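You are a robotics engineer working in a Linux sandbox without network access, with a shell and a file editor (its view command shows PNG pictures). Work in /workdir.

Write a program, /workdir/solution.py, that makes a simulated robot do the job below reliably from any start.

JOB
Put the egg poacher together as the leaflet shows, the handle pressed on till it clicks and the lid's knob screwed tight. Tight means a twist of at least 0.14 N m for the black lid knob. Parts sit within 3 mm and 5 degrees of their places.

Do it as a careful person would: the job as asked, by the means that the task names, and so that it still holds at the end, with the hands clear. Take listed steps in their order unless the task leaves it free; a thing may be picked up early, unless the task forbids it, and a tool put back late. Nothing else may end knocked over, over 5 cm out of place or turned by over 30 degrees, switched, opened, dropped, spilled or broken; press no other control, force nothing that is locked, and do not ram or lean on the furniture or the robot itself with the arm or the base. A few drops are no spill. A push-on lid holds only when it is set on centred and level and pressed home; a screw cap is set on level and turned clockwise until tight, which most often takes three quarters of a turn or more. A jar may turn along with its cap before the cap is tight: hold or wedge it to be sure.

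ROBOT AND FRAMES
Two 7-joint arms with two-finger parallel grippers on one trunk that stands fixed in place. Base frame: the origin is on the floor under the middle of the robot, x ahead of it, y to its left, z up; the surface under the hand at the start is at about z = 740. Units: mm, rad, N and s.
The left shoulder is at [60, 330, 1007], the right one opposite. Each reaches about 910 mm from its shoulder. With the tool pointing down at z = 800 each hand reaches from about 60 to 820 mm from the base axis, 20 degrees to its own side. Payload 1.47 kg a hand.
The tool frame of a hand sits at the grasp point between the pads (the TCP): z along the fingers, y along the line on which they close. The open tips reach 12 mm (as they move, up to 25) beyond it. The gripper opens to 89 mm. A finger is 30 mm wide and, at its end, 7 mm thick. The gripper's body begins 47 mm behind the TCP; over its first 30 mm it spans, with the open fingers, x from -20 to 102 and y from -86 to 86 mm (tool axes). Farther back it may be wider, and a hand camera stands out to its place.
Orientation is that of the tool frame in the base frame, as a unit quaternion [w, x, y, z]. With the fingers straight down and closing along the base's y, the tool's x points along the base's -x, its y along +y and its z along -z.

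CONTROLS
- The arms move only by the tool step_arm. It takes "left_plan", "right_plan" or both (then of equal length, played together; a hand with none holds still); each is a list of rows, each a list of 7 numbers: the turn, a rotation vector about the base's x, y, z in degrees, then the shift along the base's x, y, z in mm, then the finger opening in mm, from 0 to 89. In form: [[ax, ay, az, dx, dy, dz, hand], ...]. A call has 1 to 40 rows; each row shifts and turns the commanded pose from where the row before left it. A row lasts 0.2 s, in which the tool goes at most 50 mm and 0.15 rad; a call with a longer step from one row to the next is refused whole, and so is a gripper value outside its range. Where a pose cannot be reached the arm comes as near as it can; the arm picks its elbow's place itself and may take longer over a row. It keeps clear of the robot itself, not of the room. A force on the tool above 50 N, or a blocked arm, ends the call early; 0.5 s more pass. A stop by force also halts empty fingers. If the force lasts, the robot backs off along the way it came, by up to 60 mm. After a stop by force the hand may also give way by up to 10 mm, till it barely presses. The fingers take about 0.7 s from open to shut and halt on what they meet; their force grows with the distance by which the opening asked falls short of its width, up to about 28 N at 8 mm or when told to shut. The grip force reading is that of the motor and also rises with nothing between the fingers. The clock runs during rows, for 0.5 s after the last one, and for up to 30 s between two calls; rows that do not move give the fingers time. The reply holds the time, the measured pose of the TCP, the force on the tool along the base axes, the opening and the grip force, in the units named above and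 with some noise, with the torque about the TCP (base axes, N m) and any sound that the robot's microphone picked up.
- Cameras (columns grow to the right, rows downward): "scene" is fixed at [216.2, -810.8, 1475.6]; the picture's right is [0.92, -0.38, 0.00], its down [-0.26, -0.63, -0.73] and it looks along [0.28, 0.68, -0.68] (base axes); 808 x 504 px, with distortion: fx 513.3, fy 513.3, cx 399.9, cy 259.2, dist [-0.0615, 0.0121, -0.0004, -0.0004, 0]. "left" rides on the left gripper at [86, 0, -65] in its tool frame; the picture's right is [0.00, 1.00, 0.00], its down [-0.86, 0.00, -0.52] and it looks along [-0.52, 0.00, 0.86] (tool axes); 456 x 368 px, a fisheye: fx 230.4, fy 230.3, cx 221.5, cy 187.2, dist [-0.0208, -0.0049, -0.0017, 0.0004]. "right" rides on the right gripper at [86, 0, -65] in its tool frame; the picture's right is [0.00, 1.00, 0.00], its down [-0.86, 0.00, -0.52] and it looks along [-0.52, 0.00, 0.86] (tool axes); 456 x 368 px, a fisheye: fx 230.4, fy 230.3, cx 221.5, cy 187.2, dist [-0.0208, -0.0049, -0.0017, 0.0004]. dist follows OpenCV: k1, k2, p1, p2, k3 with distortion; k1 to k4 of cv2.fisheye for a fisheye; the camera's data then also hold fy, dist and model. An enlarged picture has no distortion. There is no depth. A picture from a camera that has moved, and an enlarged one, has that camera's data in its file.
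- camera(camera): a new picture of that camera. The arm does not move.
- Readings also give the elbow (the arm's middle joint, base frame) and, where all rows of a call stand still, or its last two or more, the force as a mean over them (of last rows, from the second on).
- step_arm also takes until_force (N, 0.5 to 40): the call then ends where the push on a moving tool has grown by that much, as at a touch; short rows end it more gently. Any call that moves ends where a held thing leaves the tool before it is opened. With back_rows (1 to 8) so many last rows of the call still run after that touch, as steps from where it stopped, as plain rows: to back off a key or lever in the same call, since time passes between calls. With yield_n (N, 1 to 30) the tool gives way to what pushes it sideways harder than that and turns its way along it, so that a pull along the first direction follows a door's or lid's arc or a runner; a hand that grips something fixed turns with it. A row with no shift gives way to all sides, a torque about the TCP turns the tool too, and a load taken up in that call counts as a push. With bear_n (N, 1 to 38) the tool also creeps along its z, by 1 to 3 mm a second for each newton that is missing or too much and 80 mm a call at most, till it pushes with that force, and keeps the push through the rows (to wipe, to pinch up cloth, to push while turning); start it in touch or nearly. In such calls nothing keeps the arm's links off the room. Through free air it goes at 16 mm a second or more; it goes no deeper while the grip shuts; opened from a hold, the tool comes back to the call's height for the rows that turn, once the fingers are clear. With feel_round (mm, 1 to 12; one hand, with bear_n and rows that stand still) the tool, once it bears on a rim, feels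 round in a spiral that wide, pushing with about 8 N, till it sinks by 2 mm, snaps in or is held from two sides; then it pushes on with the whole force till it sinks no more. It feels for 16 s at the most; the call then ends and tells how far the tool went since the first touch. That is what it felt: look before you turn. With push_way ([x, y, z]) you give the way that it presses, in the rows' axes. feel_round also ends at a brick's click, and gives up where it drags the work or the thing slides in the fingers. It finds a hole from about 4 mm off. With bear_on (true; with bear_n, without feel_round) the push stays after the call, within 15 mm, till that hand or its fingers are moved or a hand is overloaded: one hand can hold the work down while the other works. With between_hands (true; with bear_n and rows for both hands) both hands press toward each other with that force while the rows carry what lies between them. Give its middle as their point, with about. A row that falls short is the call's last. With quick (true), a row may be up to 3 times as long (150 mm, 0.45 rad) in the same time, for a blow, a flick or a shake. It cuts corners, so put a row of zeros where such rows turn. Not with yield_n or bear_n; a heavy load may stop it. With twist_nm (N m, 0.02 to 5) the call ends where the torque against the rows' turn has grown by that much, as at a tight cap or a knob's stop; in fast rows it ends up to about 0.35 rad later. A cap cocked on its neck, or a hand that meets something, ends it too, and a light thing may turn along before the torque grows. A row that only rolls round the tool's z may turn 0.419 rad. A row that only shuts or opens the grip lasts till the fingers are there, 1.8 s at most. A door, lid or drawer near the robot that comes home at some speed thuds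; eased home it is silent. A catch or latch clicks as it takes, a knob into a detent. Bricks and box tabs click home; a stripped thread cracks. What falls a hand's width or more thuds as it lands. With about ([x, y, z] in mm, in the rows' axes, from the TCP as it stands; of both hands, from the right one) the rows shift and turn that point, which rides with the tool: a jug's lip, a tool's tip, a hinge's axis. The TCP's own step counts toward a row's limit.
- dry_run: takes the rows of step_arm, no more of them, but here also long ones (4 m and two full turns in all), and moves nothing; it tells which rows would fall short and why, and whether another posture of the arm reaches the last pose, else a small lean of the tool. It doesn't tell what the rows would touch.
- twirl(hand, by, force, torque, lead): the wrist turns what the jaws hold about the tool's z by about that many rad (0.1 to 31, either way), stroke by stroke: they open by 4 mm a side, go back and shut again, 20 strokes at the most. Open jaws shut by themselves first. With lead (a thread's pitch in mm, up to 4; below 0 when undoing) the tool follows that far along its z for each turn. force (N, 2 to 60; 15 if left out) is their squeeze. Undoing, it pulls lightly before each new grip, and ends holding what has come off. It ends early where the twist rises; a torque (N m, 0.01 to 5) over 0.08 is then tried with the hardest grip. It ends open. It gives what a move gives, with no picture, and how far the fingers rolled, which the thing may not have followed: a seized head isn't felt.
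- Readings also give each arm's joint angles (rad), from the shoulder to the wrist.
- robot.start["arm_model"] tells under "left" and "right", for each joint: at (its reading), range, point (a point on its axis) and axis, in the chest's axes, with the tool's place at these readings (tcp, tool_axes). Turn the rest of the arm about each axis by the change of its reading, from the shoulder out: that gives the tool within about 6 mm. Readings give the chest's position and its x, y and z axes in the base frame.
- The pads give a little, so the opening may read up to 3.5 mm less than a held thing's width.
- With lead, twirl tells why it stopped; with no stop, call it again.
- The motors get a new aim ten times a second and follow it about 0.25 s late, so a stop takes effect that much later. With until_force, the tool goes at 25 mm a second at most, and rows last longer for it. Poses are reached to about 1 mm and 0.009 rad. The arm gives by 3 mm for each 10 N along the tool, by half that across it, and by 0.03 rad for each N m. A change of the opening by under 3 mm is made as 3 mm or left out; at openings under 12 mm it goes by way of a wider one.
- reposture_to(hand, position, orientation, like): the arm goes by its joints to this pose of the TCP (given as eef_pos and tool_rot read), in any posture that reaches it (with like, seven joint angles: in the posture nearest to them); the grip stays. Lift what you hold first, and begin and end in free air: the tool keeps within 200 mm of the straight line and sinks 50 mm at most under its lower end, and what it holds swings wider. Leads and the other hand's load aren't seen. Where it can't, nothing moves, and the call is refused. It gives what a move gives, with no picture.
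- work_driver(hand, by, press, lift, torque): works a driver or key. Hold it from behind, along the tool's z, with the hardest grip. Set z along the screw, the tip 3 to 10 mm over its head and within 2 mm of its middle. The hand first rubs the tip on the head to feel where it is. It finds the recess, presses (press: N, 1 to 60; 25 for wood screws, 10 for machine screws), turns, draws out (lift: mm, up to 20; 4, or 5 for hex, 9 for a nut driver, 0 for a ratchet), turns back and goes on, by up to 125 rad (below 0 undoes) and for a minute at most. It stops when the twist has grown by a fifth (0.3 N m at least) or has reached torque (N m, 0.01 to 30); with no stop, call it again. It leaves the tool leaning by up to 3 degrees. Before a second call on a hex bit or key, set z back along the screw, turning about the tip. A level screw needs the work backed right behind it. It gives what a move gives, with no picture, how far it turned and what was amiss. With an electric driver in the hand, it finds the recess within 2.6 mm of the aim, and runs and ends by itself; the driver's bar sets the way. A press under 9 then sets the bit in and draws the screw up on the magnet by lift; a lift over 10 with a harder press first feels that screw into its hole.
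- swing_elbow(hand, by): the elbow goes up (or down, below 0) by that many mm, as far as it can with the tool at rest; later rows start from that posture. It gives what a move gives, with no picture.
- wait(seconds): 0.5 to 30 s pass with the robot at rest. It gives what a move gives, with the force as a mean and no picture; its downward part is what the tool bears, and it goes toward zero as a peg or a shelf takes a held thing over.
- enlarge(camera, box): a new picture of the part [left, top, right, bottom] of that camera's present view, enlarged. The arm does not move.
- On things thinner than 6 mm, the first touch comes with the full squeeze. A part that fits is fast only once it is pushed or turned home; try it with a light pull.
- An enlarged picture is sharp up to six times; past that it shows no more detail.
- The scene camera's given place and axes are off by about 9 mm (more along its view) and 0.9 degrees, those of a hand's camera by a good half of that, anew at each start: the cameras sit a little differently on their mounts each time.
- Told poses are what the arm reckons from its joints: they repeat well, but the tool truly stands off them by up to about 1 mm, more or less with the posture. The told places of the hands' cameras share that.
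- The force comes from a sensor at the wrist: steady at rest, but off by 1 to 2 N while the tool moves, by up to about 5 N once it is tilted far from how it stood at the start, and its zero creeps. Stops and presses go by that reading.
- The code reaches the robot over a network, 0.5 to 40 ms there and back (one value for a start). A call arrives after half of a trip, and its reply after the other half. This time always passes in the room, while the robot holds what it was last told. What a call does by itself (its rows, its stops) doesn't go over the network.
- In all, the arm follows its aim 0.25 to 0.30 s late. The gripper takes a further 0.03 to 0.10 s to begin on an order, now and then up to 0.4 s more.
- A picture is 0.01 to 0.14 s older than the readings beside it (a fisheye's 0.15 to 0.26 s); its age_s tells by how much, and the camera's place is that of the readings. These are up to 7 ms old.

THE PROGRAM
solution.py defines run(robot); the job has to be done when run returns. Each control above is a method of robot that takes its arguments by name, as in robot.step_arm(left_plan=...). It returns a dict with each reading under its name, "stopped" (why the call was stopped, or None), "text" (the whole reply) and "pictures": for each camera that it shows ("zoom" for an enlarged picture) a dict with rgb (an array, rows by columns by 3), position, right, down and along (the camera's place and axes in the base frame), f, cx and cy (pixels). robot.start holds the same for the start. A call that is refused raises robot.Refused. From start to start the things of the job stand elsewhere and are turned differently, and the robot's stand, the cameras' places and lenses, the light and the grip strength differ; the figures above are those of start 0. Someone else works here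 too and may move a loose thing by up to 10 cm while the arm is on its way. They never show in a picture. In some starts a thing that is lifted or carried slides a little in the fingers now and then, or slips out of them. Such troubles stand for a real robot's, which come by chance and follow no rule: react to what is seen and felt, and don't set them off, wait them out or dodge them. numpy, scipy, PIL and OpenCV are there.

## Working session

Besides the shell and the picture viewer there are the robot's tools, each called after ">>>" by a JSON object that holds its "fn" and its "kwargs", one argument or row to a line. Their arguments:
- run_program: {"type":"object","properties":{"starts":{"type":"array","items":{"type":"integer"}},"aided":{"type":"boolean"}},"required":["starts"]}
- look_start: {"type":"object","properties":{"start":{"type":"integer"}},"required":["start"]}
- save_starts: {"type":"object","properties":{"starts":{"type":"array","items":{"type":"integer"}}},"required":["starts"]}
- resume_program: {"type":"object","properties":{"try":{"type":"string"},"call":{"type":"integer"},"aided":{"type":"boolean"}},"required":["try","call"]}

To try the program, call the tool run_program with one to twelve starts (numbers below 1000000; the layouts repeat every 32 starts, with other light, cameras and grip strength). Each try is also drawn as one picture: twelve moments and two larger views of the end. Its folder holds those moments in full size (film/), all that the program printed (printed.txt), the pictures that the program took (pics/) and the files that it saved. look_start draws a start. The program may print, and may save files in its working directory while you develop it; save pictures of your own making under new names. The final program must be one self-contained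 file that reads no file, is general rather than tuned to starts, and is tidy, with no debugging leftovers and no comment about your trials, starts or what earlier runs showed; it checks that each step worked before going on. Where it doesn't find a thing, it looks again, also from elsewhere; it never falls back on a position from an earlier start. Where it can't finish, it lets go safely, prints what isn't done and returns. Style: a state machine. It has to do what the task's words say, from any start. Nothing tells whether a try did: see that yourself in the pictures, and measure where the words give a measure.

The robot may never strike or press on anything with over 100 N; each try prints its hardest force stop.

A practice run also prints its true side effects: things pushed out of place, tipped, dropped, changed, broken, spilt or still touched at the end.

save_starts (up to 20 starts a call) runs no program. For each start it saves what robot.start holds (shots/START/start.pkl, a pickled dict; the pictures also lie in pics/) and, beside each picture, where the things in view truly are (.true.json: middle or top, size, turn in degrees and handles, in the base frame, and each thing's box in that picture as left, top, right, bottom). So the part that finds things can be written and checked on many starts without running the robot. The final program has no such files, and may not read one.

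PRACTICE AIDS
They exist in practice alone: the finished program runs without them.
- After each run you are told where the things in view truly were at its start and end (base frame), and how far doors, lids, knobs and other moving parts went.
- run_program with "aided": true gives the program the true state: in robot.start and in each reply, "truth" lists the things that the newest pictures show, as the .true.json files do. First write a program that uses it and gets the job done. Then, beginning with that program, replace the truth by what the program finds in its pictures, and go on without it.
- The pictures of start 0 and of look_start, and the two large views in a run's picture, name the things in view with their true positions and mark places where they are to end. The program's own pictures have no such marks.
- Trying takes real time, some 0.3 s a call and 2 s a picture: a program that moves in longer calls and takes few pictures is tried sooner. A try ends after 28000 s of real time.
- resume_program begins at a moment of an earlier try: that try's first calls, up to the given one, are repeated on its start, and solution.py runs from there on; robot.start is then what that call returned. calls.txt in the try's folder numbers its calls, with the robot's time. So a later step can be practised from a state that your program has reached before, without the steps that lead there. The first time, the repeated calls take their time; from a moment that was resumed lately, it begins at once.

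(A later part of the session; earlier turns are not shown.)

```bash
cd /workdir; cat src/a_geometry.py
```

```text
"""Puts the egg poacher together: handle, rack, four cups, lid and knob.

Lengths are in mm, angles in degrees, forces in N. A pose is a 4x4 matrix, in the base frame
unless said otherwise. Parts are found with the hand cameras: first roughly, on a map of the
table, then exactly, by fitting their outlines in close pictures.
"""
from collections import Counter
from contextlib import suppress
from dataclasses import dataclass, field, replace
from enum import Enum, auto
from functools import lru_cache
from itertools import product

import cv2
import numpy as np
from scipy.ndimage import gaussian_filter1d, map_coordinates, maximum_filter1d
from scipy.spatial.transform import Rotation


class Trouble(Exception):
    """A step did not go as it should."""


# ---------------------------------------------------------------------------------- poses

def pose_of(position=(0, 0, 0), turn=(0, 0, 0)):
    """The pose with this position and rotation vector."""
    pose = np.eye(4)
    pose[:3, :3] = cv2.Rodrigues(np.radians(np.asarray(turn, float)))[0]
    pose[:3, 3] = position
    return pose


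def upright(x=0, y=0, z=0, yaw=0):
    return pose_of((x, y, z), (0, 0, yaw))


def shifted(pose, x=0, y=0, z=0):
    return pose_of((x, y, z)) @ pose


def apply(pose, points):
    return np.asarray(points, float) @ pose[:3, :3].T + pose[:3, 3]


def inverse(pose):
    return np.linalg.inv(pose)


def yaw_of(pose):
    return np.degrees(np.arctan2(pose[1, 0], pose[0, 0]))


def tilt_of(pose):
    return np.degrees(np.arccos(np.clip(abs(pose[2, 2]), 0, 1)))


def turn_between(start, goal):
    return Rotation.from_matrix(goal[:3, :3] @ start[:3, :3].T).as_rotvec(degrees=True)


def apart(a, b):
    """The distance and the angle between two poses."""
    return np.linalg.norm(a[:3, 3] - b[:3, 3]), np.linalg.norm(turn_between(a, b))


def heading(angle):
    return np.array([np.cos(np.radians(angle)), np.sin(np.radians(angle))])


def bearing(vector):
    return np.degrees(np.arctan2(vector[1], vector[0]))


def wrap(angle, period=360):
    return (angle + period / 2) % period - period / 2


# --------------------------------------------------------------------------------- shapes

@dataclass
class Solid:
    """A convex piece of a part, and how its outline shows in a picture."""
    points: np.ndarray
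    edge: str           # a key of EDGE_STRENGTH
    layer: int = 0      # it hides the outlines of its own layer and of lower ones
    opaque: bool = True

    def moved(self, pose, layer):
        return replace(self, points=apply(pose, self.points), layer=layer)


def lathe(*profile, centre=(0, 0), count=72):
    """Points on rings, each given as (radius, height)."""
    x, y = heading(np.arange(count) * 360 / count)
    return np.vstack([np.column_stack([centre[0] + r * x, centre[1] + r * y, np.full(count, z)])
                      for r, z in profile])


def bar(ends, widths, heights, corners=(0, 0)):
    """Points on a bar along x, with a width and a corner radius at each end."""
    points = []
    for x, width, radius, way in zip(ends, widths, corners, (-1, 1)):
        for (c, s), side, z in product(heading(np.linspace(0, 90, 5)).T, (-1, 1), heights):
            points.append((x + way * radius * (c - 1), side * (width / 2 + radius * (s - 1)), z))
    return np.array(points)


@dataclass(eq=False)
class Kind:
    """A kind of part. Its origin lies at its foot; x points along its bracket, tail or tab."""
    name: str
    solids: list
    blocks: list        # the room it takes: (from x, to x, radius, top)
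    symmetry: float     # the turn after which it looks the same; 0 if it is round
    count: int = 1
    width: float = 0        # between the fingers
    grip_z: float = 0       # height at which the fingers hold it
    tip_z: float = 0        # height of the fingertips then
    floor_z: float = 0      # the lowest that a corner of a leaning finger may come
    opening: float = 0      # of the fingers before and after the grip
    pitches: tuple = ()     # leans of the hand with which it can be seated, or tipped up

    # A part that has fallen over is a kind of its own.
    tipping: float = 0      # the turn about y that helps it up
    original: "Kind" = None
    rest: np.ndarray = field(default_factory=pose_of)       # the pose of the original in it

    @property
    def points(self):
        return np.vstack([solid.points for solid in self.solids])

    @property
    def middle(self):
        return self.points.min(0) / 2 + self.points.max(0) / 2

    @property
    def shell(self):
        """The solids that show when it lies any way round."""
        return [replace(solid, edge="black", layer=0) for solid in self.solids if solid.opaque]

    def fallen(self, tilt, roll=0, grip=None, spin=0, **changes):
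        """The same part on the table, its x axis raised by tilt, with the origin under the grip."""
        turn = pose_of(turn=(roll, 0, 0)) @ pose_of(turn=(0, -tilt, 0))
        turn = turn @ upright(*-np.array(grip or (0, 0, self.grip_z)), spin)
        points = apply(turn, self.points)
        (back, _, bottom), (front, radius, top) = points.min(0), points.max(0)
        rest = shifted(turn, z=-bottom)
        solids = [solid.moved(rest, solid.layer) for solid in (self.solids if tilt < 65 else self.shell)]
        blocks = [(back + radius, front - radius, radius + 4, z) for z in np.linspace(0, top - bottom, 3)]
        return replace(self, solids=solids, blocks=blocks, symmetry=360, original=self, rest=rest,
                       grip_z=-bottom, tip_z=max(2, -bottom - 10), floor_z=1.5,
                       **{"tipping": min(tilt, 85), "pitches": (-10, -20), **changes})


TABLE_Z = 740.0
PAN_RADIUS, PAN_RIM, PAN_FLOOR = 101.5, 64, 4.5
LUG_RADIUS, BRACKET_TOP, LUG_TOP = 130, 50, 62.5
HANDLE_TOP, HANDLE_MIDDLE, HOLE_CIRCLE, LID_BOSS, STUD_TOP = 18, 68.7, 54.1, 42, 53.5
RACK_SEAT, CUP_SEAT, LID_SEAT, CUP_FLANGE = 41, 20, 57, 26.5
HOLE_BEARINGS = (45, 135, 225, 315)
PAN_HULL = lathe((PAN_RADIUS, PAN_RIM), (85, 0))

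PAN = Kind("pan", [
    Solid(lathe((PAN_RADIUS, PAN_RIM), count=144), "steel", layer=1),
    Solid(bar((100, 148.6), (26, 26), [BRACKET_TOP - 0.3]), "steel"),
], [(0, 0, PAN_RADIUS, PAN_RIM), (100, 136, 14, LUG_TOP)], 360)

HANDLE = Kind("handle", [
    Solid(bar((-17.95, 22.05), (26, 26), (0, HANDLE_TOP), (5, 5)), "black"),
    Solid(bar((20, 110.6), (21, 28), (0, HANDLE_TOP)), "black"),
    Solid(bar((110.6, 155.4), (28, 24.5), (0, HANDLE_TOP), (0, 5)), "black"),
], [(-6, 143, 15, HANDLE_TOP)], 360,
    width=26, grip_z=10, tip_z=3.5, floor_z=2, opening=56, pitches=(0, 8, -8, 16, -16, 24))

RACK = Kind("rack", [
    Solid(lathe((94.6, 2), count=144), "steel", opaque=False),
    *[Solid(lathe((32.3, 2), centre=HOLE_CIRCLE * heading(a)), "hole", opaque=False) for a in HOLE_BEARINGS],
    Solid(lathe((8, 2), (8, 30), (6, 32), count=36), "dark", layer=1),
], [(0, 0, 94.6, 2), (0, 0, 8, 32)], 90,
    width=16, grip_z=18, tip_z=6, floor_z=4.5, opening=46, pitches=(0, 8, -8, 16))

CUP = Kind("cup", [
    Solid(lathe((36, 25), (36, 27)), "black"),
    Solid(lathe((19, 0.5), (22.8, 3), (26.8, 9), (30.15, 17), (31.5, 25)), "black"),
    Solid(lathe((30, 27)), "dark", layer=1, opaque=False),
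    Solid(np.array([(x, side * y, z) for x in (32.5, 35) for side in (-1, 1)
                    for y, z in ((9, 27), (9, 40.3), (8.1, 42.4), (6, 43.3))]), "tab", layer=2),
], [(0, 0, 36, 43.3)], 360, count=4,
    width=72, grip_z=26, tip_z=20, floor_z=9, opening=89, pitches=(0, 8, -8))

LID = Kind("lid", [
    Solid(lathe((102.1, 9.4), count=144), "steel", opaque=False),
    Solid(lathe((12.5, LID_BOSS), count=48), "steel", opaque=False),
], [(0, 0, 102.1, 12), (0, 0, 60, 30), (0, 0, 13, STUD_TOP)], 0,
    width=26, grip_z=37, tip_z=31.5, floor_z=30.5, opening=56, pitches=(0, 8, -8, 14))

KNOB = Kind("knob", [
    Solid(lathe((12.5, 0), (12.5, 12), count=48), "black"),
    Solid(lathe((12.5, 12), (19, 18), (19, 25.6), (18.1, 27.1), (16, 28), count=48), "black"),
], [(0, 0, 19, 28)], 0,
    width=38, grip_z=22, tip_z=12, floor_z=4, opening=66, pitches=(0,))

PARTS = (LID, RACK, HANDLE, CUP, KNOB)
BLACK = (HANDLE, CUP, KNOB)

# A handle on its back or edge is first stood on its head, and then laid down the right way.
ON_HEAD = HANDLE.fallen(90, grip=(138, 0, 25), tipping=90, pitches=(-45, -38, -52))
FALLEN = {
    HANDLE: [ON_HEAD, *[HANDLE.fallen(180, roll, (138, 0, 9), width=width, tipping=90, pitches=(45, 38, 52))
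                        for roll, width in ((0, 26), (90, 18), (-90, 18))]],
    CUP: [CUP.fallen(166)],
    KNOB: [KNOB.fallen(70), KNOB.fallen(180)],
}

LEAFLET_HALF, LEAFLET_LEAN, LEAFLET_TOP, LEAFLET_DEPTH = 210, 32, 270, 190


def resting(kind, pose):
    """A part at any pose, as the kind, upright or fallen over, that lies most level there."""
    kind, pose = kind.original or kind, pose @ kind.rest
    spins = [0] if kind is HANDLE else range(0, 360, 4)
    options = [(other, pose @ upright(yaw=spin) @ inverse(other.rest))
               for other, spin in product(FALLEN.get(kind, ()), spins)]
    return max([(kind, pose), *options], key=lambda option: option[1][2, 2])


def fingertip(opening):
    """How far the fingertips reach beyond the TCP; they swing on 55 mm links."""
    return np.sqrt(55 ** 2 - (opening / 2 - 9.035) ** 2) - 29.74


def gripper_boxes(opening):
    """The gripper as boxes in the tool frame: ((x, x), (y, y), (z, z))."""
    tip, inner = fingertip(opening), opening / 2
    boxes = [((-20, 20), (-55, 55), (-77, -47))]
    for side in (-1, 1):
        boxes += [((-15, 15), (side * inner, side * (inner + 7)), (tip - 15, tip)),
                  ((-16, 16), (side * inner, side * (inner + 14)), (tip - 55, tip - 15)),
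                  ((-19, 19), (side * inner, side * (inner + 26)), (-50, tip - 36)),
                  ((-19, 19), (side * inner / 2, side * min(inner + 48, 86)), (-70, tip - 53))]
    return boxes


@lru_cache
def gripper_points(opening):
    """Points all over the gripper, its camera and the wrist, in the tool frame."""
    boxes = gripper_boxes(opening) + [((66, 104), (-22, 22), (-90, -46)),
                                      ((-40, 60), (-60, 60), (-150, -85)),
                                      ((-80, 50), (-50, 50), (-250, -150))]
    return np.array([point for box in boxes for point in product(
        *[np.linspace(a, b, 2 + int(abs(b - a) // 25)) for a, b in box])])
```

```bash
cd /workdir; sed -n 1,270p src/b_vision.py
```

```text
# ------------------------------------------------------------------------------- pictures

def outline(points, eye, step):
    """Evenly spaced points on the outline of a convex solid, and the way it runs there."""
    rays = points - eye
    middle = rays.mean(0) / np.linalg.norm(rays.mean(0))
    across = np.linalg.svd(middle[None])[2][1:]
    if np.dot(np.cross(*across), middle) < 0:
        across = across[::-1]
    flat = rays @ across.T / np.maximum(rays @ middle, 1)[:, None]
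    corners = points[cv2.convexHull(flat.astype(np.float32), returnPoints=False)[:, 0]]
    sides = np.roll(corners, -1, 0) - corners
    lengths = np.linalg.norm(sides, axis=1) + 1e-9
    ends = np.cumsum(lengths)
    along = np.arange(step / 2, ends[-1], step)
    side = np.searchsorted(ends, along)
    ways = sides[side] / lengths[side, None]
    return corners[side] + ways * (along - ends[side] + lengths[side])[:, None], ways


class Camera:
    """What has been learnt about one hand's camera."""

    def __init__(self):
        self.mount = np.eye(4)      # its true pose in the frame that it is told to have
        self.calibrated = False


class View:
    """One picture of a hand's camera, with the geometry to read it."""

    def __init__(self, picture, camera, tool, opening):
        self.camera, self.tool = camera, tool
        rgb = np.asarray(picture["rgb"], np.float32)
        self.channels = {"light": rgb.mean(2),
                         "green": rgb[..., 1] - (rgb[..., 0] + rgb[..., 2]) / 2}
        u, _, vt = np.linalg.svd(np.array([picture[k] for k in ("right", "down", "along")]).T)
        self.told = pose_of(picture["position"])
        self.told[:3, :3] = u @ vt
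        self.focal = np.array([picture["f"], picture.get("fy", picture["f"])], float)
        self.centre = np.array([picture["cx"], picture["cy"]], float)
        self.fisheye = picture["dist"] if picture.get("model") == "fisheye" else None
        self.clear = np.zeros(rgb.shape[:2], np.uint8)
        self.clear[4:-4, 4:-4] = 1
        if self.fisheye is not None:
            rows, columns = np.indices(self.clear.shape)
            self.clear[np.hypot(columns - self.centre[0], rows - self.centre[1])
                       > 1.02 * self.focal[0]] = 0
        for box in gripper_boxes(opening):
            self.hide(apply(tool, list(product(*box))), 2 if camera.calibrated else 7)

    @property
    def eye(self):
        return (self.told @ self.camera.mount)[:3, 3]

    def pixels(self, points, mount=None):
        frame = self.told @ (self.camera.mount if mount is None else mount)
        local = (points - frame[:3, 3]) @ frame[:3, :3]
        if self.fisheye is None:
            scale = 1 / np.maximum(local[..., 2], 1)
        else:
            radius = np.hypot(local[..., 0], local[..., 1]) + 1e-9
            angle = np.arctan2(radius, local[..., 2])
            bend = np.polyval([*self.fisheye[::-1], 1], np.minimum(angle, 1.3) ** 2)
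            scale = angle * bend / radius
        return self.centre + self.focal * local[..., :2] * scale[..., None]

    def silhouette(self, points, margin=0):
        """The mask of the pixels that a convex solid covers."""
        mask = np.zeros_like(self.clear)
        border = np.clip(self.pixels(outline(points, self.eye, 1.5)[0]), -5000, 5000)
        polygon = [np.round(border * 8).astype(np.int32)]
        cv2.fillPoly(mask, polygon, 1, shift=3)
        width = 2 + 2 * margin * self.focal[0] / np.linalg.norm(points.mean(0) - self.eye)
        cv2.polylines(mask, polygon, True, 1, int(width), shift=3)
        return mask

    def hide(self, points, margin):
        """Leaves what a convex solid covers out of all later measurements."""
        self.clear &= 1 - self.silhouette(points, margin)


def lookup(mask, pixels):
    return map_coordinates(mask, [pixels[:, 1], pixels[:, 0]], order=0) > 0


# -------------------------------------------------------------------------- outline fitting

EDGE_CONTRAST = {"light": 0.2, "green": 0.04}   # slope of a clear edge, per pixel and brightness
EDGE_STRENGTH = {       # from the rise of both channels on the way out of a solid
    "steel": lambda light, green: green,
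    "hole": lambda light, green: -green,
    "dark": lambda light, green: 1.5 * light,
    "black": lambda light, green: light + green / 2,
    "tab": lambda light, green: 1.5 * abs(light) + green / 2,
    "any": lambda light, green: np.maximum(1.5 * abs(light), abs(green)),
}
FAINTEST_EDGE, SLOT_DARKNESS = 0.3, 0.25


class Edges:
    """Points on a part's outline in one view, and the edge strength across it at each."""

    def __init__(self, view, solids, pose, reach):
        self.view = view
        placed = [apply(pose, solid.points) for solid in solids]
        masks = [view.silhouette(points, 0.3) if solid.opaque else None
                 for solid, points in zip(solids, placed)]
        samples = []
        for index, solid in enumerate(solids):
            points, ways = outline(placed[index], view.eye, 0.5 + np.ptp(solid.points, axis=0).max() / 50)
            free = view.clear.copy()
            for other, mask in enumerate(masks):
                if other != index and mask is not None and solids[other].layer >= solid.layer:
                    free &= 1 - mask
            seen = lookup(free, view.pixels(points))
            samples.append((points[seen], ways[seen], np.full(seen.sum(), index)))
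        points, ways, self.solid = (np.concatenate(column) for column in zip(*samples))
        self.points = apply(inverse(pose), points)
        self.pixels = view.pixels(points)
        along = view.pixels(points + 0.1 * ways) - self.pixels
        along /= np.linalg.norm(along, axis=1, keepdims=True) + 1e-12
        self.normals = np.column_stack([along[:, 1], -along[:, 0]])
        self.scale = view.focal[0] / np.linalg.norm(points - view.eye, axis=1)     # pixels a mm
        self.half = int(2 * (reach * self.scale.max(initial=0) + 1.5))
        self.strength = self.profiles(solids, along)

    def profiles(self, solids, along):
        """The edge strength along each normal, in steps of half a pixel."""
        steps = np.arange(-self.half - 6, self.half + 7) / 2
        grid = (self.pixels[:, None, None] + steps[:, None, None] * self.normals[:, None, None]
                + np.arange(-1.5, 2)[:, None] * along[:, None, None])

        samples = {name: map_coordinates(channel, [grid[..., 1], grid[..., 0]], order=1, mode="nearest").mean(2)
                   for name, channel in self.view.channels.items()}
        level = samples["light"].mean(1, keepdims=True) + 20
        light, green = (2 * gaussian_filter1d(samples[name], 2, axis=1, order=1) / level / contrast
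                        for name, contrast in EDGE_CONTRAST.items())
        strength = np.zeros_like(light)
        for index, solid in enumerate(solids):
            rows = self.solid == index
            strength[rows] = EDGE_STRENGTH[solid.edge](light[rows], green[rows])
        return strength[:, 6:-6]

    def offsets(self, pose, mount=None):
        """How far each point moves along its normal if the part has this pose."""
        moved = self.view.pixels(apply(pose, self.points), mount) - self.pixels
        return (moved * self.normals).sum(1) / self.scale

    def peaks(self):
        """The offset of the strongest edge on each normal, and whether there is one."""
        best = self.strength[:, 1:-1].argmax(1) + 1
        before, top, after = (self.strength[np.arange(len(best)), best + k] for k in (-1, 0, 1))
        between = np.clip(0.5 * (before - after) / np.minimum(before - 2 * top + after, -1e-6), -1, 1)
        found = (top > FAINTEST_EDGE) & (top >= before) & (top >= after)
        return (best + between - self.half) / 2 / self.scale, found

    def support(self, offsets, slack):
        """For each row of offsets, the sum of the edge strength within slack of them."""
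        if not len(self.points):
            return np.zeros(len(offsets))
        near = maximum_filter1d(self.strength, 1 + 2 * int(2 * slack * self.scale.mean()), axis=1)
        near = np.tanh(np.maximum(near, 0) ** 2 * 2)
        index = np.clip(np.round(2 * offsets * self.scale).astype(int) + self.half, 0, 2 * self.half)
        return near[np.arange(len(self.points)), index].sum(1)


@dataclass
class Fit:
    pose: np.ndarray
    matched: int        # outline points that lie on an edge in the pictures
    visible: int

    @property
    def quality(self):
        return self.matched / max(self.visible, 20)


def nudged(pose, change, pivot):
    """The pose after a shift and a turn, given in a frame that rides with it."""
    return pose @ pivot @ pose_of(change[:3], change[3:6]) @ inverse(pivot)


def solve(misses, spread, start, tolerance):
    """Robust least squares; spread tells how far each unknown may stray from zero."""
    free = np.flatnonzero(spread)
    values = np.array(start, float)
    for _ in range(6):
        miss = misses(values)
        slopes = np.column_stack([(misses(values + 0.01 * np.eye(len(values))[k]) - miss) / 0.01
                                  for k in free])
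        weights = 1 / (1 + (miss / tolerance) ** 2) ** 2 / tolerance ** 2 / 8
        prior = 1 / np.asarray(spread, float)[free] ** 2
        values[free] -= np.linalg.solve(slopes.T @ (slopes * weights[:, None]) + np.diag(prior),
                                        slopes.T @ (miss * weights) + prior * values[free])
    return values


def sweep(views, solids, pose, ranges, pivot):
    """Tries all changes within ranges (three shifts, three turns) for the best outline."""
    free = np.flatnonzero(ranges)
    size = max(np.linalg.norm(apply(inverse(pivot), solid.points), axis=1).max() for solid in solids)
    levers = np.array([1, 1, 1, *[np.radians(size)] * 3])
    extents = np.asarray(ranges) * levers
    step = max(0.6, (np.prod(2 * extents[free]) / 5000) ** (1 / len(free)))
    counts = np.ceil(extents[free] / step).astype(int)
    changes = np.array(list(product(*[np.linspace(-ranges[k], ranges[k], 2 * count + 1)
                                      for k, count in zip(free, counts)])))
    score = np.zeros(len(changes))
    for view in views:
        edges = Edges(view, solids, pose, np.linalg.norm(extents))
        slopes = np.array([edges.offsets(nudged(pose, np.eye(6)[k], pivot)) for k in free])
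        score += edges.support(changes @ slopes, step * 0.6)
    best = np.zeros(6)
    best[free] = changes[score.argmax()]
    return best


def fit_outline(views, solids, pose, ranges, spread, pivot=np.eye(4)):
    """Fits a part's pose to the views: a sweep over ranges, then least squares on the edges."""
    change = sweep(views, solids, pose, ranges, pivot) if np.any(ranges) else np.zeros(6)
    for reach in (2.5, 1.2, 0.6):
        edges = [Edges(view, solids, nudged(pose, change, pivot), reach) for view in views]
        peaks = [each.peaks() for each in edges]

        def misses(values):
            trial = nudged(pose, values, pivot)
            return np.concatenate([(each.offsets(trial) - offset)[found]
                                   for each, (offset, found) in zip(edges, peaks)])

        change = solve(misses, spread, change, reach / 2 + 0.2)
    pose = nudged(pose, change, pivot)
    matched = sum((found & (abs(each.offsets(pose) - offset) < 0.35 + 0.8 / each.scale)).sum()
                  for each, (offset, found) in zip(edges, peaks))
    return Fit(pose, int(matched), sum(len(each.points) for each in edges))


def fit_standing(views, solids, pose, reach, turn=0, pivot=np.eye(4)):
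    """Fits a part that stands upright at a known height, within a reach and a turn of the pose."""
    fit = fit_outline(views, solids, pose, (reach, reach, 0, 0, 0, turn * (turn > 3)),
                      (reach + 1, reach + 1, 1, 0, 0, turn), pivot)
    fit.pose[2, 3] = pose[2, 3]
    return fit


def leaning(kind, tilt, way, raised=0):
    """The pose of a part that leans one way, its lowest point raised this far over the origin."""
    pose = upright(yaw=way) @ pose_of(turn=(0, tilt, 0))
    return shifted(pose, z=raised - apply(pose, kind.points)[:, 2].min())


def on_any_ground(solids):
    """The solids as they show where the green table may not be behind them."""
    return [replace(solid, edge="any") if solid.edge in ("steel", "hole") else solid for solid in solids]


def fit_leaning(views, kind, pose):
    """Fits a rack or lid that may lie at any slant: first by its rim, then as a whole."""
    for reach in (16, 8, 4):
        pose = fit_outline(views, kind.solids[:1], pose, (reach, reach, reach, reach / 2, reach / 2, 0),
                           (20, 20, 20, 10, 10, 0)).pose
    return fit_outline(views, on_any_ground(kind.solids), pose,
                       (0, 0, 0, 0, 0, kind.symmetry / 2), (3, 3, 3, 2, 2, 45))


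def fit_wedged(views, pan):
    """Fits the rack where it lies askew in the pan: first its post, then its turn about that."""
    pose, post, solids = shifted(pan, z=RACK_SEAT + 10), pose_of(RACK.middle), on_any_ground(RACK.solids)
```

```bash
cd /workdir; sed -n 271,524p src/b_vision.py
```

```text
    for ranges in ((25, 25, 25, 0, 0, 0), (3, 3, 0, 30, 30, 0), (5, 5, 5, 0, 0, 0)):
        pose = fit_outline(views, solids[-1:], pose, ranges, (20, 20, 20, 20, 20, 0), post).pose
    for turns in (range(0, 90, 10), [0]):
        fit = best_fit(fit_outline(views, solids, nudged(pose, (0, 0, 0, 0, 0, turn), post),
                                   (0, 0, 0, 14, 14, 6), (5, 5, 5, 10, 10, 10), post) for turn in turns)
        pose = fit.pose
    return fit


def fit_tumbled(views, kind, guess):
    """Fits a handle, cup or knob that may lie any way round: first its axis, then its turn about that."""
    if kind is HANDLE:
        pivot, spins = pose_of(kind.middle, (0, 90, 0)), range(0, 180, 30)
        axes = [guess @ pivot @ pose_of((0, 0, along), (end, 0, 0)) for along in (-36, 0, 36) for end in (0, 180)]
        ranges = np.array([12, 8, 20, 6, 12, 0])
    else:
        pivot, spins = pose_of(kind.middle), range(0, 360, 30) if kind is CUP else [0]
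        axes = [upright(*apply(guess, kind.middle), way) @ pose_of(turn=(0, tilt, 0))
                for tilt in range(0, 181, 30) for way in range(0, 360, 45 if tilt % 180 else 360)]
        ranges = np.array([12, 12, 12, 15, 15, 0])

    def fit(pose, ranges):
        solids = kind.solids if pose[2, 2] > 0.4 else kind.shell
        return fit_outline(views, solids[:-1] if kind is CUP and not ranges[5] else solids, pose, ranges,
                           (20, 20, 20, 15, 15, ranges[5]), pivot)

    fits = sorted((fit(axis @ inverse(pivot), ranges) for axis in axes), key=lambda each: -each.quality)
    pose = best_fit(fit(each.pose, ranges / 2) for each in fits[:4]).pose
    return best_fit(fit(nudged(pose, (0, 0, 0, 0, 0, spin), pivot), (3, 3, 0, 0, 0, 15 * bool(kind.symmetry)))
                    for spin in spins)


def find_slot(views, pose):
    """The handle's pose, rolled over if its dark slot shows on the other face."""
    def darkness(pose):
        seen = []
        for view in views:
            eye = apply(inverse(pose), view.eye)
            pixels = view.pixels(apply(pose, list(product((-4, 0, 4), (-1, 0, 1, -9, 9), [0]))))
            if eye[2] < -0.25 * np.linalg.norm(eye) and lookup(view.clear, pixels).all():
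                light = map_coordinates(view.channels["light"], pixels.T[::-1], order=1).reshape(3, 5) + 5
                seen.append(1 - light[:, :3].mean() / np.median(light[:, 3:]))
        return max(seen, default=SLOT_DARKNESS)

    return max(pose, pose @ pose_of((0, 0, HANDLE_TOP), (180, 0, 0)), key=darkness)


def best_fit(fits):
    return max(fits, key=lambda fit: fit.quality)


def likeliest(first, *others):
    """The first fit, unless another one is clearly better."""
    best = best_fit(others)
    return best if best.quality > first.quality + 0.05 else first


def find_tab(view, pose):
    """The cup's pose, turned to where its tab shows beyond its flange."""
    flange, tab = CUP.solids[0], replace(CUP.solids[-1], edge="black", layer=0)

    def support(yaw):
        edges = Edges(view, [flange, tab], pose @ upright(yaw=yaw), 0.8)
        edges.strength[edges.solid == 0] = 0
        return edges.support(np.zeros((1, len(edges.points))), 0.8)[0]

    return pose @ upright(yaw=max(range(0, 360, 3), key=support))


def calibrate(views, kind, pose):
    """Finds how the camera sits on its mount, from views of one part from several sides.

    Gives the share of the outline that is then matched in the worst view.
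    """
    camera = views[0].camera
    fits = [fit_outline([view], kind.solids, pose, (24, 24, 12, 0, 0, 0),
                        (30, 30, 15, 1, 1, 10 if kind.symmetry else 0)) for view in views]
    poses, mount = [each.pose for each in fits], camera.mount
    spread = [30, 30, 1, 0.1, 0.1, 10 if kind.symmetry else 0, 8, 8, 8, 1.5, 1.5, 1.5]
    values = np.zeros(12)
    for reach, tolerance in ((1.2, 20), (2.5, 1), (1.2, 0.5), (0.8, 0.4)):
        edges = [Edges(view, kind.solids, seen, reach) for view, seen in zip(views, poses)]
        peaks = [each.peaks() for each in edges]

        def misses(trial):
            part, lens = pose @ pose_of(trial[:3], trial[3:6]), mount @ pose_of(trial[6:9], trial[9:])
            return np.concatenate([(each.offsets(part, lens) - offset)[found]
                                   for each, (offset, found) in zip(edges, peaks)])

        values = solve(misses, np.multiply(spread, max(1, tolerance)), values, tolerance)
        camera.mount = mount @ pose_of(values[6:9], values[9:])
        poses = [pose @ pose_of(values[:3], values[3:6])] * len(views)
    matched = [(found & (abs(each.offsets(poses[0]) - offset) < 0.8)).mean()
               for each, (offset, found) in zip(edges, peaks)]
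    return min(matched)


# ------------------------------------------------------------------------------ table map

CELL = 2.5
MAP_X, MAP_Y = np.meshgrid(np.arange(100, 1200, CELL), np.arange(-850, 850, CELL), indexing="ij")


def ring(low, high):
    return lambda u, v: (np.hypot(u, v) >= low) & (np.hypot(u, v) <= high)


def holes(radius):
    offset = HOLE_CIRCLE / np.sqrt(2)
    return lambda u, v: np.hypot(abs(u) - offset, abs(v) - offset) < radius


def shaft(margin):
    return lambda u, v: (abs(u) < 86 + margin) & (abs(v) < 12 + margin)


PATTERNS = {    # height, half size, where the part is, where bare table is, turns to try
    PAN: (PAN_RIM, 120, ring(85, 100), ring(104, 118)),
    LID: (10, 120, ring(93, 101), lambda u, v: ring(60, 86)(u, v) | ring(107, 118)(u, v)),
    RACK: (2, 110, lambda u, v: ring(14, 93)(u, v) & ~holes(34)(u, v),
           lambda u, v: holes(29)(u, v) | ring(98, 108)(u, v), range(0, 90, 5)),
    HANDLE: (10, 110, shaft(0), lambda u, v: shaft(18)(u, v) & ~shaft(6)(u, v), range(0, 180, 4)),
    CUP: (24, 55, ring(0, 34), ring(39, 52)),
    KNOB: (20, 35, ring(0, 17), ring(23, 34)),
}


class TableMap:
    """Wide views of the table, laid over each other on level planes, to find things roughly."""

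    def __init__(self, views):
        self.views = views
        self.clear = [view.clear.copy() for view in views]
        self.covered, self.black = zip(*map(self.classify, views))
        bare = cv2.morphologyEx((self.layer(0, unseen=1) < 0.4).astype(np.uint8),
                                cv2.MORPH_OPEN, np.ones((9, 9), np.uint8))
        rows, columns = (np.flatnonzero(counts > 250 / CELL) for counts in (bare.sum(1), bare.sum(0)))
        if not len(rows) or not len(columns):
            raise Trouble("the table is not in view")
        self.corners = np.array([(MAP_X[rows[end], 0], MAP_Y[0, columns[end]]) for end in (0, -1)])
        self.on_table = np.zeros_like(bare)
        self.on_table[rows[0] + 4:rows[-1] - 3, columns[0] + 4:columns[-1] - 3] = 1

    def classify(self, view):
        """For each pixel, how unlike the green table it looks, and how black."""
        light, green = (cv2.GaussianBlur(view.channels[name], (0, 0), 0.8) for name in ("light", "green"))
        green = green / (light + 10)
        pixels = self.place(view, 0)[0][::4, ::4].reshape(-1, 2)
        pixels = pixels[lookup(view.clear, pixels)].astype(int)
        greens, lights = green[pixels[:, 1], pixels[:, 0]], light[pixels[:, 1], pixels[:, 0]]
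        greenest = greens > np.percentile(greens, 70)
        light = light / np.median(lights[greenest])
        grey = (np.median(greens[greenest]) - green - 0.055) / 0.06
        covered = np.clip(np.maximum((0.5 - light) / 0.15, grey), 0, 1)
        return covered, covered * np.clip((0.75 - light) / 0.15, 0, 1)

    def place(self, view, height):
        """Where the cells at a height lie in a view, and how well it sees them."""
        cells = np.dstack([MAP_X, MAP_Y, np.full_like(MAP_X, TABLE_Z + height)])
        rays = view.eye - cells
        weights = 1e4 * rays[..., 2] ** 2 / (rays ** 2).sum(2) ** 2
        return view.pixels(cells).astype(np.float32), weights

    def layer(self, height, unseen=0, black=False):
        """How surely something, or something black, covers each cell of the plane at that height."""
        total, weight = 1e-6 * unseen, 1e-6
        for view, clear, covered in zip(self.views, self.clear, self.black if black else self.covered):
            pixels, weights = self.place(view, height)
            weights = weights * cv2.remap(clear, pixels, None, cv2.INTER_NEAREST)
            total = total + weights * cv2.remap(covered, pixels, None, cv2.INTER_LINEAR)
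            weight = weight + weights
        return (total / weight).astype(np.float32)

    def erase(self, points, margin=5):
        """Takes a thing that has been found out of the views."""
        for view, clear in zip(self.views, self.clear):
            clear &= 1 - view.silhouette(points, margin)

    def match(self, layer, size, inside, outside, yaws=(0,)):
        """The best place for a pattern, and its score: the cover inside less that outside."""
        cells = np.arange(-(size // CELL), size // CELL + 1) * CELL
        best = -1, None
        for yaw in yaws:
            (c, s), x, y = heading(yaw), cells[:, None], cells[None, :]
            u, v = c * x + s * y, c * y - s * x
            plus, minus = inside(u, v), outside(u, v)
            score = cv2.filter2D(layer, -1, (plus / plus.sum() - minus / minus.sum()).astype(np.float32))
            cell = np.unravel_index((score * self.on_table).argmax(), score.shape)
            if score[cell] > best[0]:
                best = score[cell], upright(MAP_X[cell], MAP_Y[cell], TABLE_Z, yaw)
        return best

    def find_leaflet(self):
        """The pose of the middle of the leaflet's lower edge, x pointing into it."""
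        score, pose = self.match(
            self.layer(0) * self.on_table, 250, lambda u, v: (abs(u - 30) < 30) & (abs(v) < LEAFLET_HALF),
            lambda u, v: (abs(u) < 30) & (abs(v) < LEAFLET_HALF + 30) & ((u < 0) | (abs(v) > LEAFLET_HALF)),
            range(-44, 45, 2))
        if score < 0.55:
            return None
        top = LEAFLET_TOP * np.tan(np.radians(LEAFLET_LEAN))
        self.erase(apply(pose, [(x, side * LEAFLET_HALF, z) for side in (-1, 1)
                                for x, z in ((0, 0), (top, LEAFLET_TOP), (LEAFLET_DEPTH, 0))]), 12)
        return pose

    def find(self, kind):
        """The pose of the clearest part of this kind that is not found yet, or None."""
        height, *pattern = PATTERNS[kind]
        score, pose = self.match(np.maximum(self.layer(height), 1 - self.on_table), *pattern)
        if score < {LID: 0.3, PAN: 0.4}.get(kind, 0.6):
            return None
        if kind is PAN:
            pose = pose @ upright(yaw=self.bracket_yaw(pose))
            self.erase(apply(pose, PAN_HULL))
        if kind is HANDLE:
            pose = pose @ upright(-HANDLE_MIDDLE)
        if kind is CUP:
            self.erase(apply(pose, lathe((36, 43), (36, 25), (22, 0))))
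        for solid in kind.solids:
            self.erase(apply(pose, solid.points))
        return pose

    def find_astray(self, kind):
        """The pose of a part that lies askew or on top of something, found by its outline, or None."""
        for view, clear in zip(self.views, self.clear):
            table = self.place(view, 0)[0][self.on_table > 0].astype(np.int32)
            clear &= cv2.fillConvexPoly(0 * clear, cv2.convexHull(table), 1)
        layers = [self.layer(height, black=kind in BLACK)[::2, ::2] for height in range(0, 220, 10)]

        def cover(points):
            cells = np.round(points / (2 * CELL, 2 * CELL, 10)).astype(int)
            return sum(np.roll(layers[z], (-x, -y), (0, 1)) for x, y, z in cells) / len(cells)

        best = 0.15, None
        for tilt, way, raised in product(range(1, 41, 6), range(0, 360, 6 if kind is HANDLE else 20),
                                         (0, 20, 40, PAN_RIM)):
            pose = leaning(kind, tilt, way, raised)
            rim, ways = outline(apply(pose, kind.points), np.array([0, 0, 1e4]), np.ptp(kind.points) / 10)
            outward = np.cross([0, 0, 1], ways)
            score = (cover(rim - 4 * outward) - cover(rim + 8 * outward)) * self.on_table[::2, ::2]
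            cell = np.unravel_index(score.argmax(), score.shape)
            if score[cell] > best[0]:
                best = score[cell], shifted(pose, MAP_X[::2, ::2][cell], MAP_Y[::2, ::2][cell], TABLE_Z)
        return best[1]

    def bracket_yaw(self, pose):
        """The way in which a narrow thing sticks out from the pan's rim."""
        layer = self.layer(BRACKET_TOP)

        def mean(yaw, offsets):
            cells = apply(pose @ upright(yaw=yaw), list(product(range(112, 146, 3), offsets, [0])))
            return map_coordinates(layer, ((cells[:, :2] - [MAP_X[0, 0], MAP_Y[0, 0]]) / CELL).T, order=1).mean()

        return max(range(360), key=lambda yaw: mean(yaw, (-10, -5, 0, 5, 10)) - mean(yaw, (-22, -17, 17, 22)))
```

```bash
cd /workdir; cat src/c_hand.py src/d_scene.py src/e_motion.py
```

```text
# ---------------------------------------------------------------------------------- hands

FINGERS_DOWN = np.diag([1.0, -1.0, -1.0, 1.0])
EYE_IN_TOOL = np.array([86.0, 0.0, -65.0])
UPPER_ARM, FOREARM, FOREARM_DROOP, WRIST_OFFSET, WRIST_BEHIND_TCP = 298, 351, 13, 76, 247
LONGEST_STRETCH, WIDEST_TWIST, ROW_TURN = 640, 162, 8
USUAL_POSTURE = (0, -5, 0, 120, 0, 72, 0)


def tool_pose(position, facing, pitch=0):
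    """Fingers down, the camera on the side of `facing`; pitch swings the fingers to that side."""
    return upright(*position, facing) @ FINGERS_DOWN @ pose_of(turn=(0, pitch, 0))


class Hand:
    """One arm with its gripper and camera."""

    def __init__(self, robot, name, readings):
        self.robot, self.name, self.readings = robot, name, readings
        self.side = 1 if name == "left" else -1
        self.shoulder = np.array([60, 330 * self.side, 1007])
        self.home = self.join([470, 370 * self.side, 1030, 0, 0, 0, 0])
        self.camera = Camera()
        self.asked_opening = 89
        self.load = None        # the part in the fingers
        self.held = None        # its pose in the tool frame
        self.heard_snap = False

    def read(self, key):
        return np.array(self.readings[f"{self.name}_{key}"], float)

    @property
    def pose(self):
        w, x, y, z = self.read("tool_rot")
        pose = pose_of(self.read("eef_pos"))
        pose[:3, :3] = Rotation.from_quat([x, y, z, w]).as_matrix()
        return pose

    @property
    def opening(self):
        return float(self.read("opening"))

    def holds(self, width):
        """Whether the fingers squeeze a thing of about this width."""
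        return self.read("grip_force") > 8 and abs(self.opening - width) < 5

    def lowest(self):
        """The height of the gripper's lowest point."""
        return apply(self.pose, gripper_points(round(self.opening)))[:, 2].min()

    # What the arm can reach.

    def to_wrist(self, tool):
        """The way from the shoulder to the point of the tool's axis that lies at the wrist."""
        return tool[:3, 3] - WRIST_BEHIND_TCP * tool[:3, 2] - self.shoulder

    def stretch(self, tool):
        """How far the arm has to stretch from the shoulder to the wrist."""
        way = self.to_wrist(tool)
        along = way @ tool[:3, 2]
        return np.hypot(along, np.linalg.norm(way - along * tool[:3, 2]) - WRIST_OFFSET)

    def posture(self, tool):
        """How steeply the upper arm rises, and how far the tool is bent from the forearm."""
        way, stretch = self.to_wrist(tool), self.stretch(tool)
        ahead, aside, up = upright(yaw=bearing(way))[:3, :3].T @ tool[:3, 2]
        slope = np.arctan2(way[2] - WRIST_OFFSET * ahead, np.hypot(*way[:2]) + WRIST_OFFSET * up)
        at_shoulder, at_wrist = (np.arccos((near ** 2 + stretch ** 2 - far ** 2) / (2 * near * stretch))
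                                 for near, far in ((UPPER_ARM, FOREARM), (FOREARM, UPPER_ARM)))
        bend = slope - at_wrist - np.arctan2(up, ahead) + abs(aside) / 2
        return np.degrees(slope + at_shoulder), np.degrees(bend) - FOREARM_DROOP

    def split(self, tool):
        """Position, lean and twist. The twist is zero midway between the last joint's stops."""
        axis = np.array([tool[1, 2], -tool[0, 2], 0])
        lean = axis / (np.linalg.norm(axis) + 1e-12) * tilt_of(tool)
        facing = yaw_of(pose_of(turn=-lean) @ tool)
        return np.array([*tool[:3, 3], *lean, wrap(facing - bearing(self.to_wrist(tool)))])

    def join(self, values):
        leaning = pose_of(values[:3], values[3:6])
        azimuth = bearing(self.to_wrist(leaning @ FINGERS_DOWN))
        return leaning @ upright(yaw=azimuth + values[6]) @ FINGERS_DOWN

    def twist(self, tool):
        return self.split(tool)[6]

    def strain(self, tool):
        """The cost of a pose: zero at ease, infinite out of reach or across the other arm's way."""
        stretch = self.stretch(tool)
        if not 210 < stretch < LONGEST_STRETCH:
            return np.inf
        twist, (rise, bend) = abs(self.twist(tool)), self.posture(tool)
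        across = tilt_of(tool) > 55 and self.side * (self.shoulder + self.to_wrist(tool))[1] < 0
        if twist > WIDEST_TWIST or bend < 14 or across:
            return np.inf
        return (max(0, stretch - 605) / 10 + max(0, twist - 120) / 15
                + max(0, 24 - bend) / 4 + max(0, rise - 100) / 8)

    def within_reach(self, tool):
        """The pose, drawn toward the shoulder as far as the arm's length asks."""
        while self.stretch(tool) > LONGEST_STRETCH:
            way = self.to_wrist(tool)
            tool = shifted(tool, *(-4 * way / np.linalg.norm(way)))
        return tool

    # Moves.

    def call(self, control, **arguments):
        """Runs a control. True if a touch or a twist that was asked for ended it."""
        reply = getattr(self.robot, control)(**arguments)
        self.readings.update(reply)
        self.heard_snap |= "snap" in str(reply.get("heard"))
        if reply["stopped"] and "asked" not in reply["stopped"]:
            raise Trouble(reply["stopped"])
        return bool(reply["stopped"])

    def play(self, rows, **options):
        """Runs rows of turn and shift. True if a touch or a twist that was asked for ended them."""
        rows = [[*map(float, row), float(self.asked_opening)] for row in rows]
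        return any(self.call("step_arm", **{f"{self.name}_plan": rows[first:first + 40]}, **options)
                   for first in range(0, len(rows), 40))

    def follow(self, poses, rest=0, **options):
        poses = [self.pose, *poses]
        rows = [[*turn_between(a, b), *(b[:3, 3] - a[:3, 3])] for a, b in zip(poses, poses[1:])]
        return self.play(rows + [[0] * 6] * rest, **options)

    def path(self, goals, speed):
        """The poses, one for each row, on straight legs through the goals."""
        here, poses = self.split(self.pose), []
        last_joint = self.side * np.degrees(self.read("joint angles")[6])
        here[6] = last_joint + wrap(here[6] - last_joint)
        for goal in goals:
            there = self.split(goal)
            stop = max(172, abs(here[6]))
            there[6] = min(there[6], there[6] - 360, there[6] + 360,
                           key=lambda twist: abs(twist - here[6]) + 30 * max(0, abs(twist) - stop))
            count = 1 + int(max(np.linalg.norm(there[:3] - here[:3]) / speed, abs(there[6] - here[6]) / ROW_TURN))
            while True:
                leg = [self.join(values) for values in np.linspace(here, there, count + 1)]
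                widest = max(apart(a, b)[1] for a, b in zip(leg, leg[1:]))
                if widest <= ROW_TURN:
                    break
                count = max(count + 1, int(count * widest / ROW_TURN))
            poses += [self.within_reach(pose) for pose in leg[1:-1]] + leg[-1:]
            here = there
        return poses

    def move(self, *goals, speed=35):
        """Moves through free air and comes to rest."""
        for _ in range(2):
            poses = self.path(goals, speed)
            while poses:
                self.raise_elbow()
                count = 4 if self.elbow_may_swing else 12
                self.follow(poses[:count], rest=0 if poses[count:] else 2)
                del poses[:count]
            distance, angle = apart(self.pose, goals[-1])
            if distance < 2.5 and angle < 1.5:
                return
            goals = goals[-1:]
        raise Trouble(f"the {self.name} hand did not get to its goal")

    def settle(self, goal):
        """Moves to a goal that is near, more exactly."""
        for _ in range(4):
            self.follow(self.path([goal], 10), rest=1)
            if apart(self.pose, goal)[0] < 0.3:
                return

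    def raise_elbow(self):
        """Brings the elbow back up if it has wandered to the side, where the walls are."""
        elbow = (self.read("elbow") - self.shoulder)[:2]
        aside = abs(elbow @ heading(bearing(self.to_wrist(self.pose)) + 90))
        outward = elbow[1] * self.side > (20 if self.elbow_may_swing else 70)
        if aside > (35 if outward else 80):
            self.call("swing_elbow", hand=self.name, by=100)

    @property
    def elbow_may_swing(self):
        """Whether the upper arm is rolled so far that the elbow may soon wander."""
        return abs(self.read("joint angles")[2]) > np.radians(40)

    @property
    def wound_up(self):
        """Whether the shoulder has turned so far that the arm may meet a joint's stop."""
        return abs(self.read("joint angles")[[0, 2]]).max() > np.radians(100)

    def unwind(self):
        """Takes the usual posture, with the hand at home."""
        x, y, z, w = Rotation.from_matrix(self.home[:3, :3]).as_quat().tolist()
        self.call("reposture_to", hand=self.name, position=self.home[:3, 3].tolist(),
                  orientation=[w, x, y, z], like=np.radians(USUAL_POSTURE).tolist())

    def lower(self, goal, beyond=0, force=4):
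        """Sinks to the goal and beyond it, slowly at the end. True if it met something."""
        above = self.pose[2, 3] - goal[2, 3]
        heights = [*np.arange(above, 7, -4), *np.arange(min(above, 6), -beyond, -1), -beyond]
        return self.follow([shifted(goal, z=height) for height in heights], until_force=force)

    def rise(self, height, speed=10):
        self.follow(self.path([self.within_reach(shifted(self.pose, z=height))], speed))

    def grip(self, opening):
        if opening != self.asked_opening:
            self.asked_opening = opening
            self.play([[0] * 6])

    # Pictures.

    def view(self, picture):
        return View(picture, self.camera, self.pose, self.opening)

    def look(self, points=None, margin=0):
        """A new picture; an enlarged one if the points with their margin fill a part of the view."""
        if points is not None:
            wide = self.view(self.lens())
            pixels = wide.pixels(points)
            pixels = pixels[(abs(pixels - wide.centre) < wide.centre).all(1)]
            pad = 6 + margin * wide.focal[0] / np.linalg.norm(points - wide.eye, axis=1).min()
            if len(pixels) and np.ptp(pixels, axis=0).max() + 2 * pad < 290:
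                half = max(38, np.ptp(pixels, axis=0).max() / 2 + pad)
                middle = (pixels.min(0) + pixels.max(0)) / 2
                limit = np.array(wide.clear.shape[::-1]) - 1
                box = [*np.maximum(middle - half, 0), *np.minimum(middle + half, limit)]
                reply = self.robot.enlarge(camera=self.name, box=[int(edge) for edge in box])
                return self.view(reply["pictures"]["zoom"])
        return self.view(self.robot.camera(camera=self.name)["pictures"][self.name])

    def lens(self):
        """A picture like the first one, with the camera's place of now."""
        first = self.robot.start["pictures"][self.name]
        right, down, along = [0, 1, 0], [-0.856, 0, -0.517], [-0.517, 0, 0.856]
        turn = self.pose[:3, :3]
        return {**first, "position": apply(self.pose, EYE_IN_TOOL),
                "right": turn @ right, "down": turn @ down, "along": turn @ along}


# ---------------------------------------------------------------------------------- scene

@dataclass(eq=False)
class Part:
    kind: Kind
    pose: np.ndarray
    doubtful: bool = False      # it may have fallen over, or lean on something
    pressed: bool = False       # the fingertips have pressed it into its seat

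    @property
    def points(self):
        return apply(self.pose, self.kind.points)

    @property
    def middle(self):
        return self.points.min(0) / 2 + self.points.max(0) / 2

    @property
    def top(self):
        return max(start[2] for start, _, _ in self.blocks())

    @property
    def on_table(self):
        return self.pose[2, 3] < TABLE_Z + 10

    @property
    def lies_flat(self):
        length = np.ptp(self.kind.points[:, 0])
        return self.pose[2, 3] < TABLE_Z + 4 and tilt_of(self.pose) < max(3, 300 / length)

    def blocks(self):
        slope = np.hypot(*self.pose[:2, 2])
        return [(*apply(self.pose, [(start, 0, top), (end, 0, top)]) + (0, 0, radius * slope), radius)
                for start, end, radius, top in self.kind.blocks]

    def gap(self, others):
        """The level distance to the nearest of other parts; below zero if one overhangs it."""
        return min([beside(np.linspace(start, end, 12), block).min() - radius
                    for start, end, radius in self.blocks()
                    for other in others for block in other.blocks()], default=np.inf)


def beside(points, block):
    """The level distance from each point to a block's side."""
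    start, end, radius = block
    way, offsets = (end - start)[:2], points[:, :2] - start[:2]
    share = np.clip(offsets @ way / max(way @ way, 1e-9), 0, 1)
    return np.linalg.norm(offsets - share[:, None] * way, axis=1) - radius


SEATS = {       # where the parts belong, in the pan's frame
    HANDLE: [upright(LUG_RADIUS, 0, BRACKET_TOP)],
    RACK: [upright(z=RACK_SEAT, yaw=yaw) for yaw in range(0, 360, 90)],
    CUP: [upright(*HOLE_CIRCLE * heading(yaw), CUP_SEAT, yaw) for yaw in HOLE_BEARINGS],
    LID: [upright(z=LID_SEAT, yaw=yaw) for yaw in range(0, 360, 30)],
    KNOB: [upright(z=LID_SEAT + LID_BOSS, yaw=yaw) for yaw in range(0, 360, 30)],
}


class Scene:
    """Where things are believed to be."""

    def __init__(self):
        self.corners = None     # of the table: the near right and the far left one
        self.leaflet = None
        self.pan = None
        self.loose = []
        self.seated = []        # parts on the pan, posed in the pan's frame
        self.failed_grips = []  # poses of the tool
        self.taken = []         # places that looked free but were not
        self.dropped = None     # the kind of part that has just left the fingers

    def assembly(self):
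        if self.pan is None:
            return []
        return [self.pan] + [Part(part.kind, self.pan.pose @ part.pose) for part in self.seated]

    def others(self, part):
        return [other for other in self.loose if other is not part]

    def in_pan(self, part):
        return np.linalg.norm(part.middle[:2] - self.pan.pose[:2, 3]) < PAN_RADIUS

    def obstacles(self, part):
        """What the fingers must keep off when they take the part."""
        return self.others(part) + ([] if self.in_pan(part) else self.assembly())

    def of(self, kind):
        return [part for part in self.loose if part.kind is kind]

    def unchecked(self):
        """The parts that lie on the pan but are not known to sit right."""
        return [part for part in self.loose if not part.on_table]

    def doubtful(self):
        return [part for part in self.loose if part.doubtful]

    def mounted(self, kind):
        return next(part for part in self.assembly() if part.kind is kind)

    def missing(self, kind):
        """How many parts of the kind are not on the pan yet."""
        return kind.count - sum(part.kind is kind for part in self.seated)

    def lost(self, kind):
        return len(self.of(kind)) < self.missing(kind)

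    def seats(self, kind):
        """The free places for a part of the kind."""
        return [self.pan.pose @ seat for seat in SEATS[kind] if not any(
            part.kind is kind and apart(part.pose, seat)[0] < 20 for part in self.seated)]

    def nearest_seat(self, part):
        return min(self.seats(part.kind), key=lambda seat: sum(apart(seat, part.pose) * np.array([10, 1])))

    def seat(self, part):
        self.loose.remove(part)
        self.seated.append(Part(part.kind, inverse(self.pan.pose) @ part.pose))

    def handle_room(self):
        """The handle as it will stick out from the pan."""
        return Part(HANDLE, self.pan.pose @ SEATS[HANDLE][0])

    def inside_table(self, points):
        low, high = self.corners
        return np.minimum(points[:, :2] - low, high - points[:, :2]).min(1)

    def from_walls(self, points):
        """Walls may stand at the table's far edge and at its sides."""
        if self.corners is None:
            return np.full(len(points), np.inf)
        ahead = np.maximum(points, [self.corners[0, 0] + 300, -np.inf, -np.inf])
        return self.inside_table(ahead) + 20

    def from_leaflet(self, points):
        if self.leaflet is None:
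            return np.full(len(points), np.inf)
        x, y, z = apply(inverse(self.leaflet), points).T
        c, s = heading(LEAFLET_LEAN)
        return np.max([abs(y) - LEAFLET_HALF, z * s - x * c, -x, z - LEAFLET_TOP], axis=0) - 6

    def clearance(self, points, parts=()):
        """How far the points stay from the parts, the leaflet and the walls."""
        gaps = [self.from_walls(points), self.from_leaflet(points)]
        gaps += [np.maximum(beside(points, block), points[:, 2] - block[0][2])
                 for part in parts for block in part.blocks()]
        return np.min(gaps)


# --------------------------------------------------------------------------------- travel

LOWEST_TRAVEL = TABLE_Z + 62


class Motion:
    """Takes one hand at a time over the table, clear of what stands on it."""

    def __init__(self, scene, hands):
        self.scene, self.hands = scene, hands

    def body(self, hand, tool):
        """Points on the hand and its load, with the tool at this pose."""
        points = gripper_points(round(hand.opening))
        if hand.load:
            points = np.vstack([points, Part(hand.load.kind, hand.held).points[::3]])
        return apply(tool, points)

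    def room(self, hand, tool):
        points = self.body(hand, tool)
        parts = self.scene.assembly() + self.scene.others(hand.load)
        return min(self.scene.clearance(points, parts), points[:, 2].min() - LOWEST_TRAVEL + 25)

    def lifted(self, hand, tool, height):
        return hand.within_reach(shifted(tool, z=max(0, height - self.body(hand, tool)[:, 2].min())))

    def cross(self, hand, goal):
        """Goes up, across and down, as low as is safe; by way of a nearer point if need be."""
        best = -np.inf, None
        for drawn_in, rise in product((0, 90, 180), (0, 25, 70, 100)):
            route = [self.lifted(hand, end, LOWEST_TRAVEL + rise) for end in (hand.pose, goal)]
            if drawn_in:
                route[1:1] = [shifted(end, x=-min(drawn_in, max(0, end[0, 3] - 480))) for end in route]
            across = hand.path(route, 30)[len(hand.path(route[:1], 30)):]
            room = min(self.room(hand, tool) for tool in across)
            if room > best[0] + 2:
                best = room, route
            if room > 18:
                break
        if best[0] < min(0, self.room(hand, best[1][0]) - 2):
            raise Trouble(f"no free way for the {hand.name} hand")
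        hand.move(*best[1], goal)

    def park(self, hand):
        if apart(hand.pose, hand.home)[0] > 5:
            self.cross(hand, hand.home)
        if hand.wound_up:
            hand.unwind()

    def travel(self, hand, goal):
        for other in self.hands:
            if other is not hand:
                self.park(other)
        if hand.wound_up and not hand.load:
            self.park(hand)
        self.cross(hand, goal)
```

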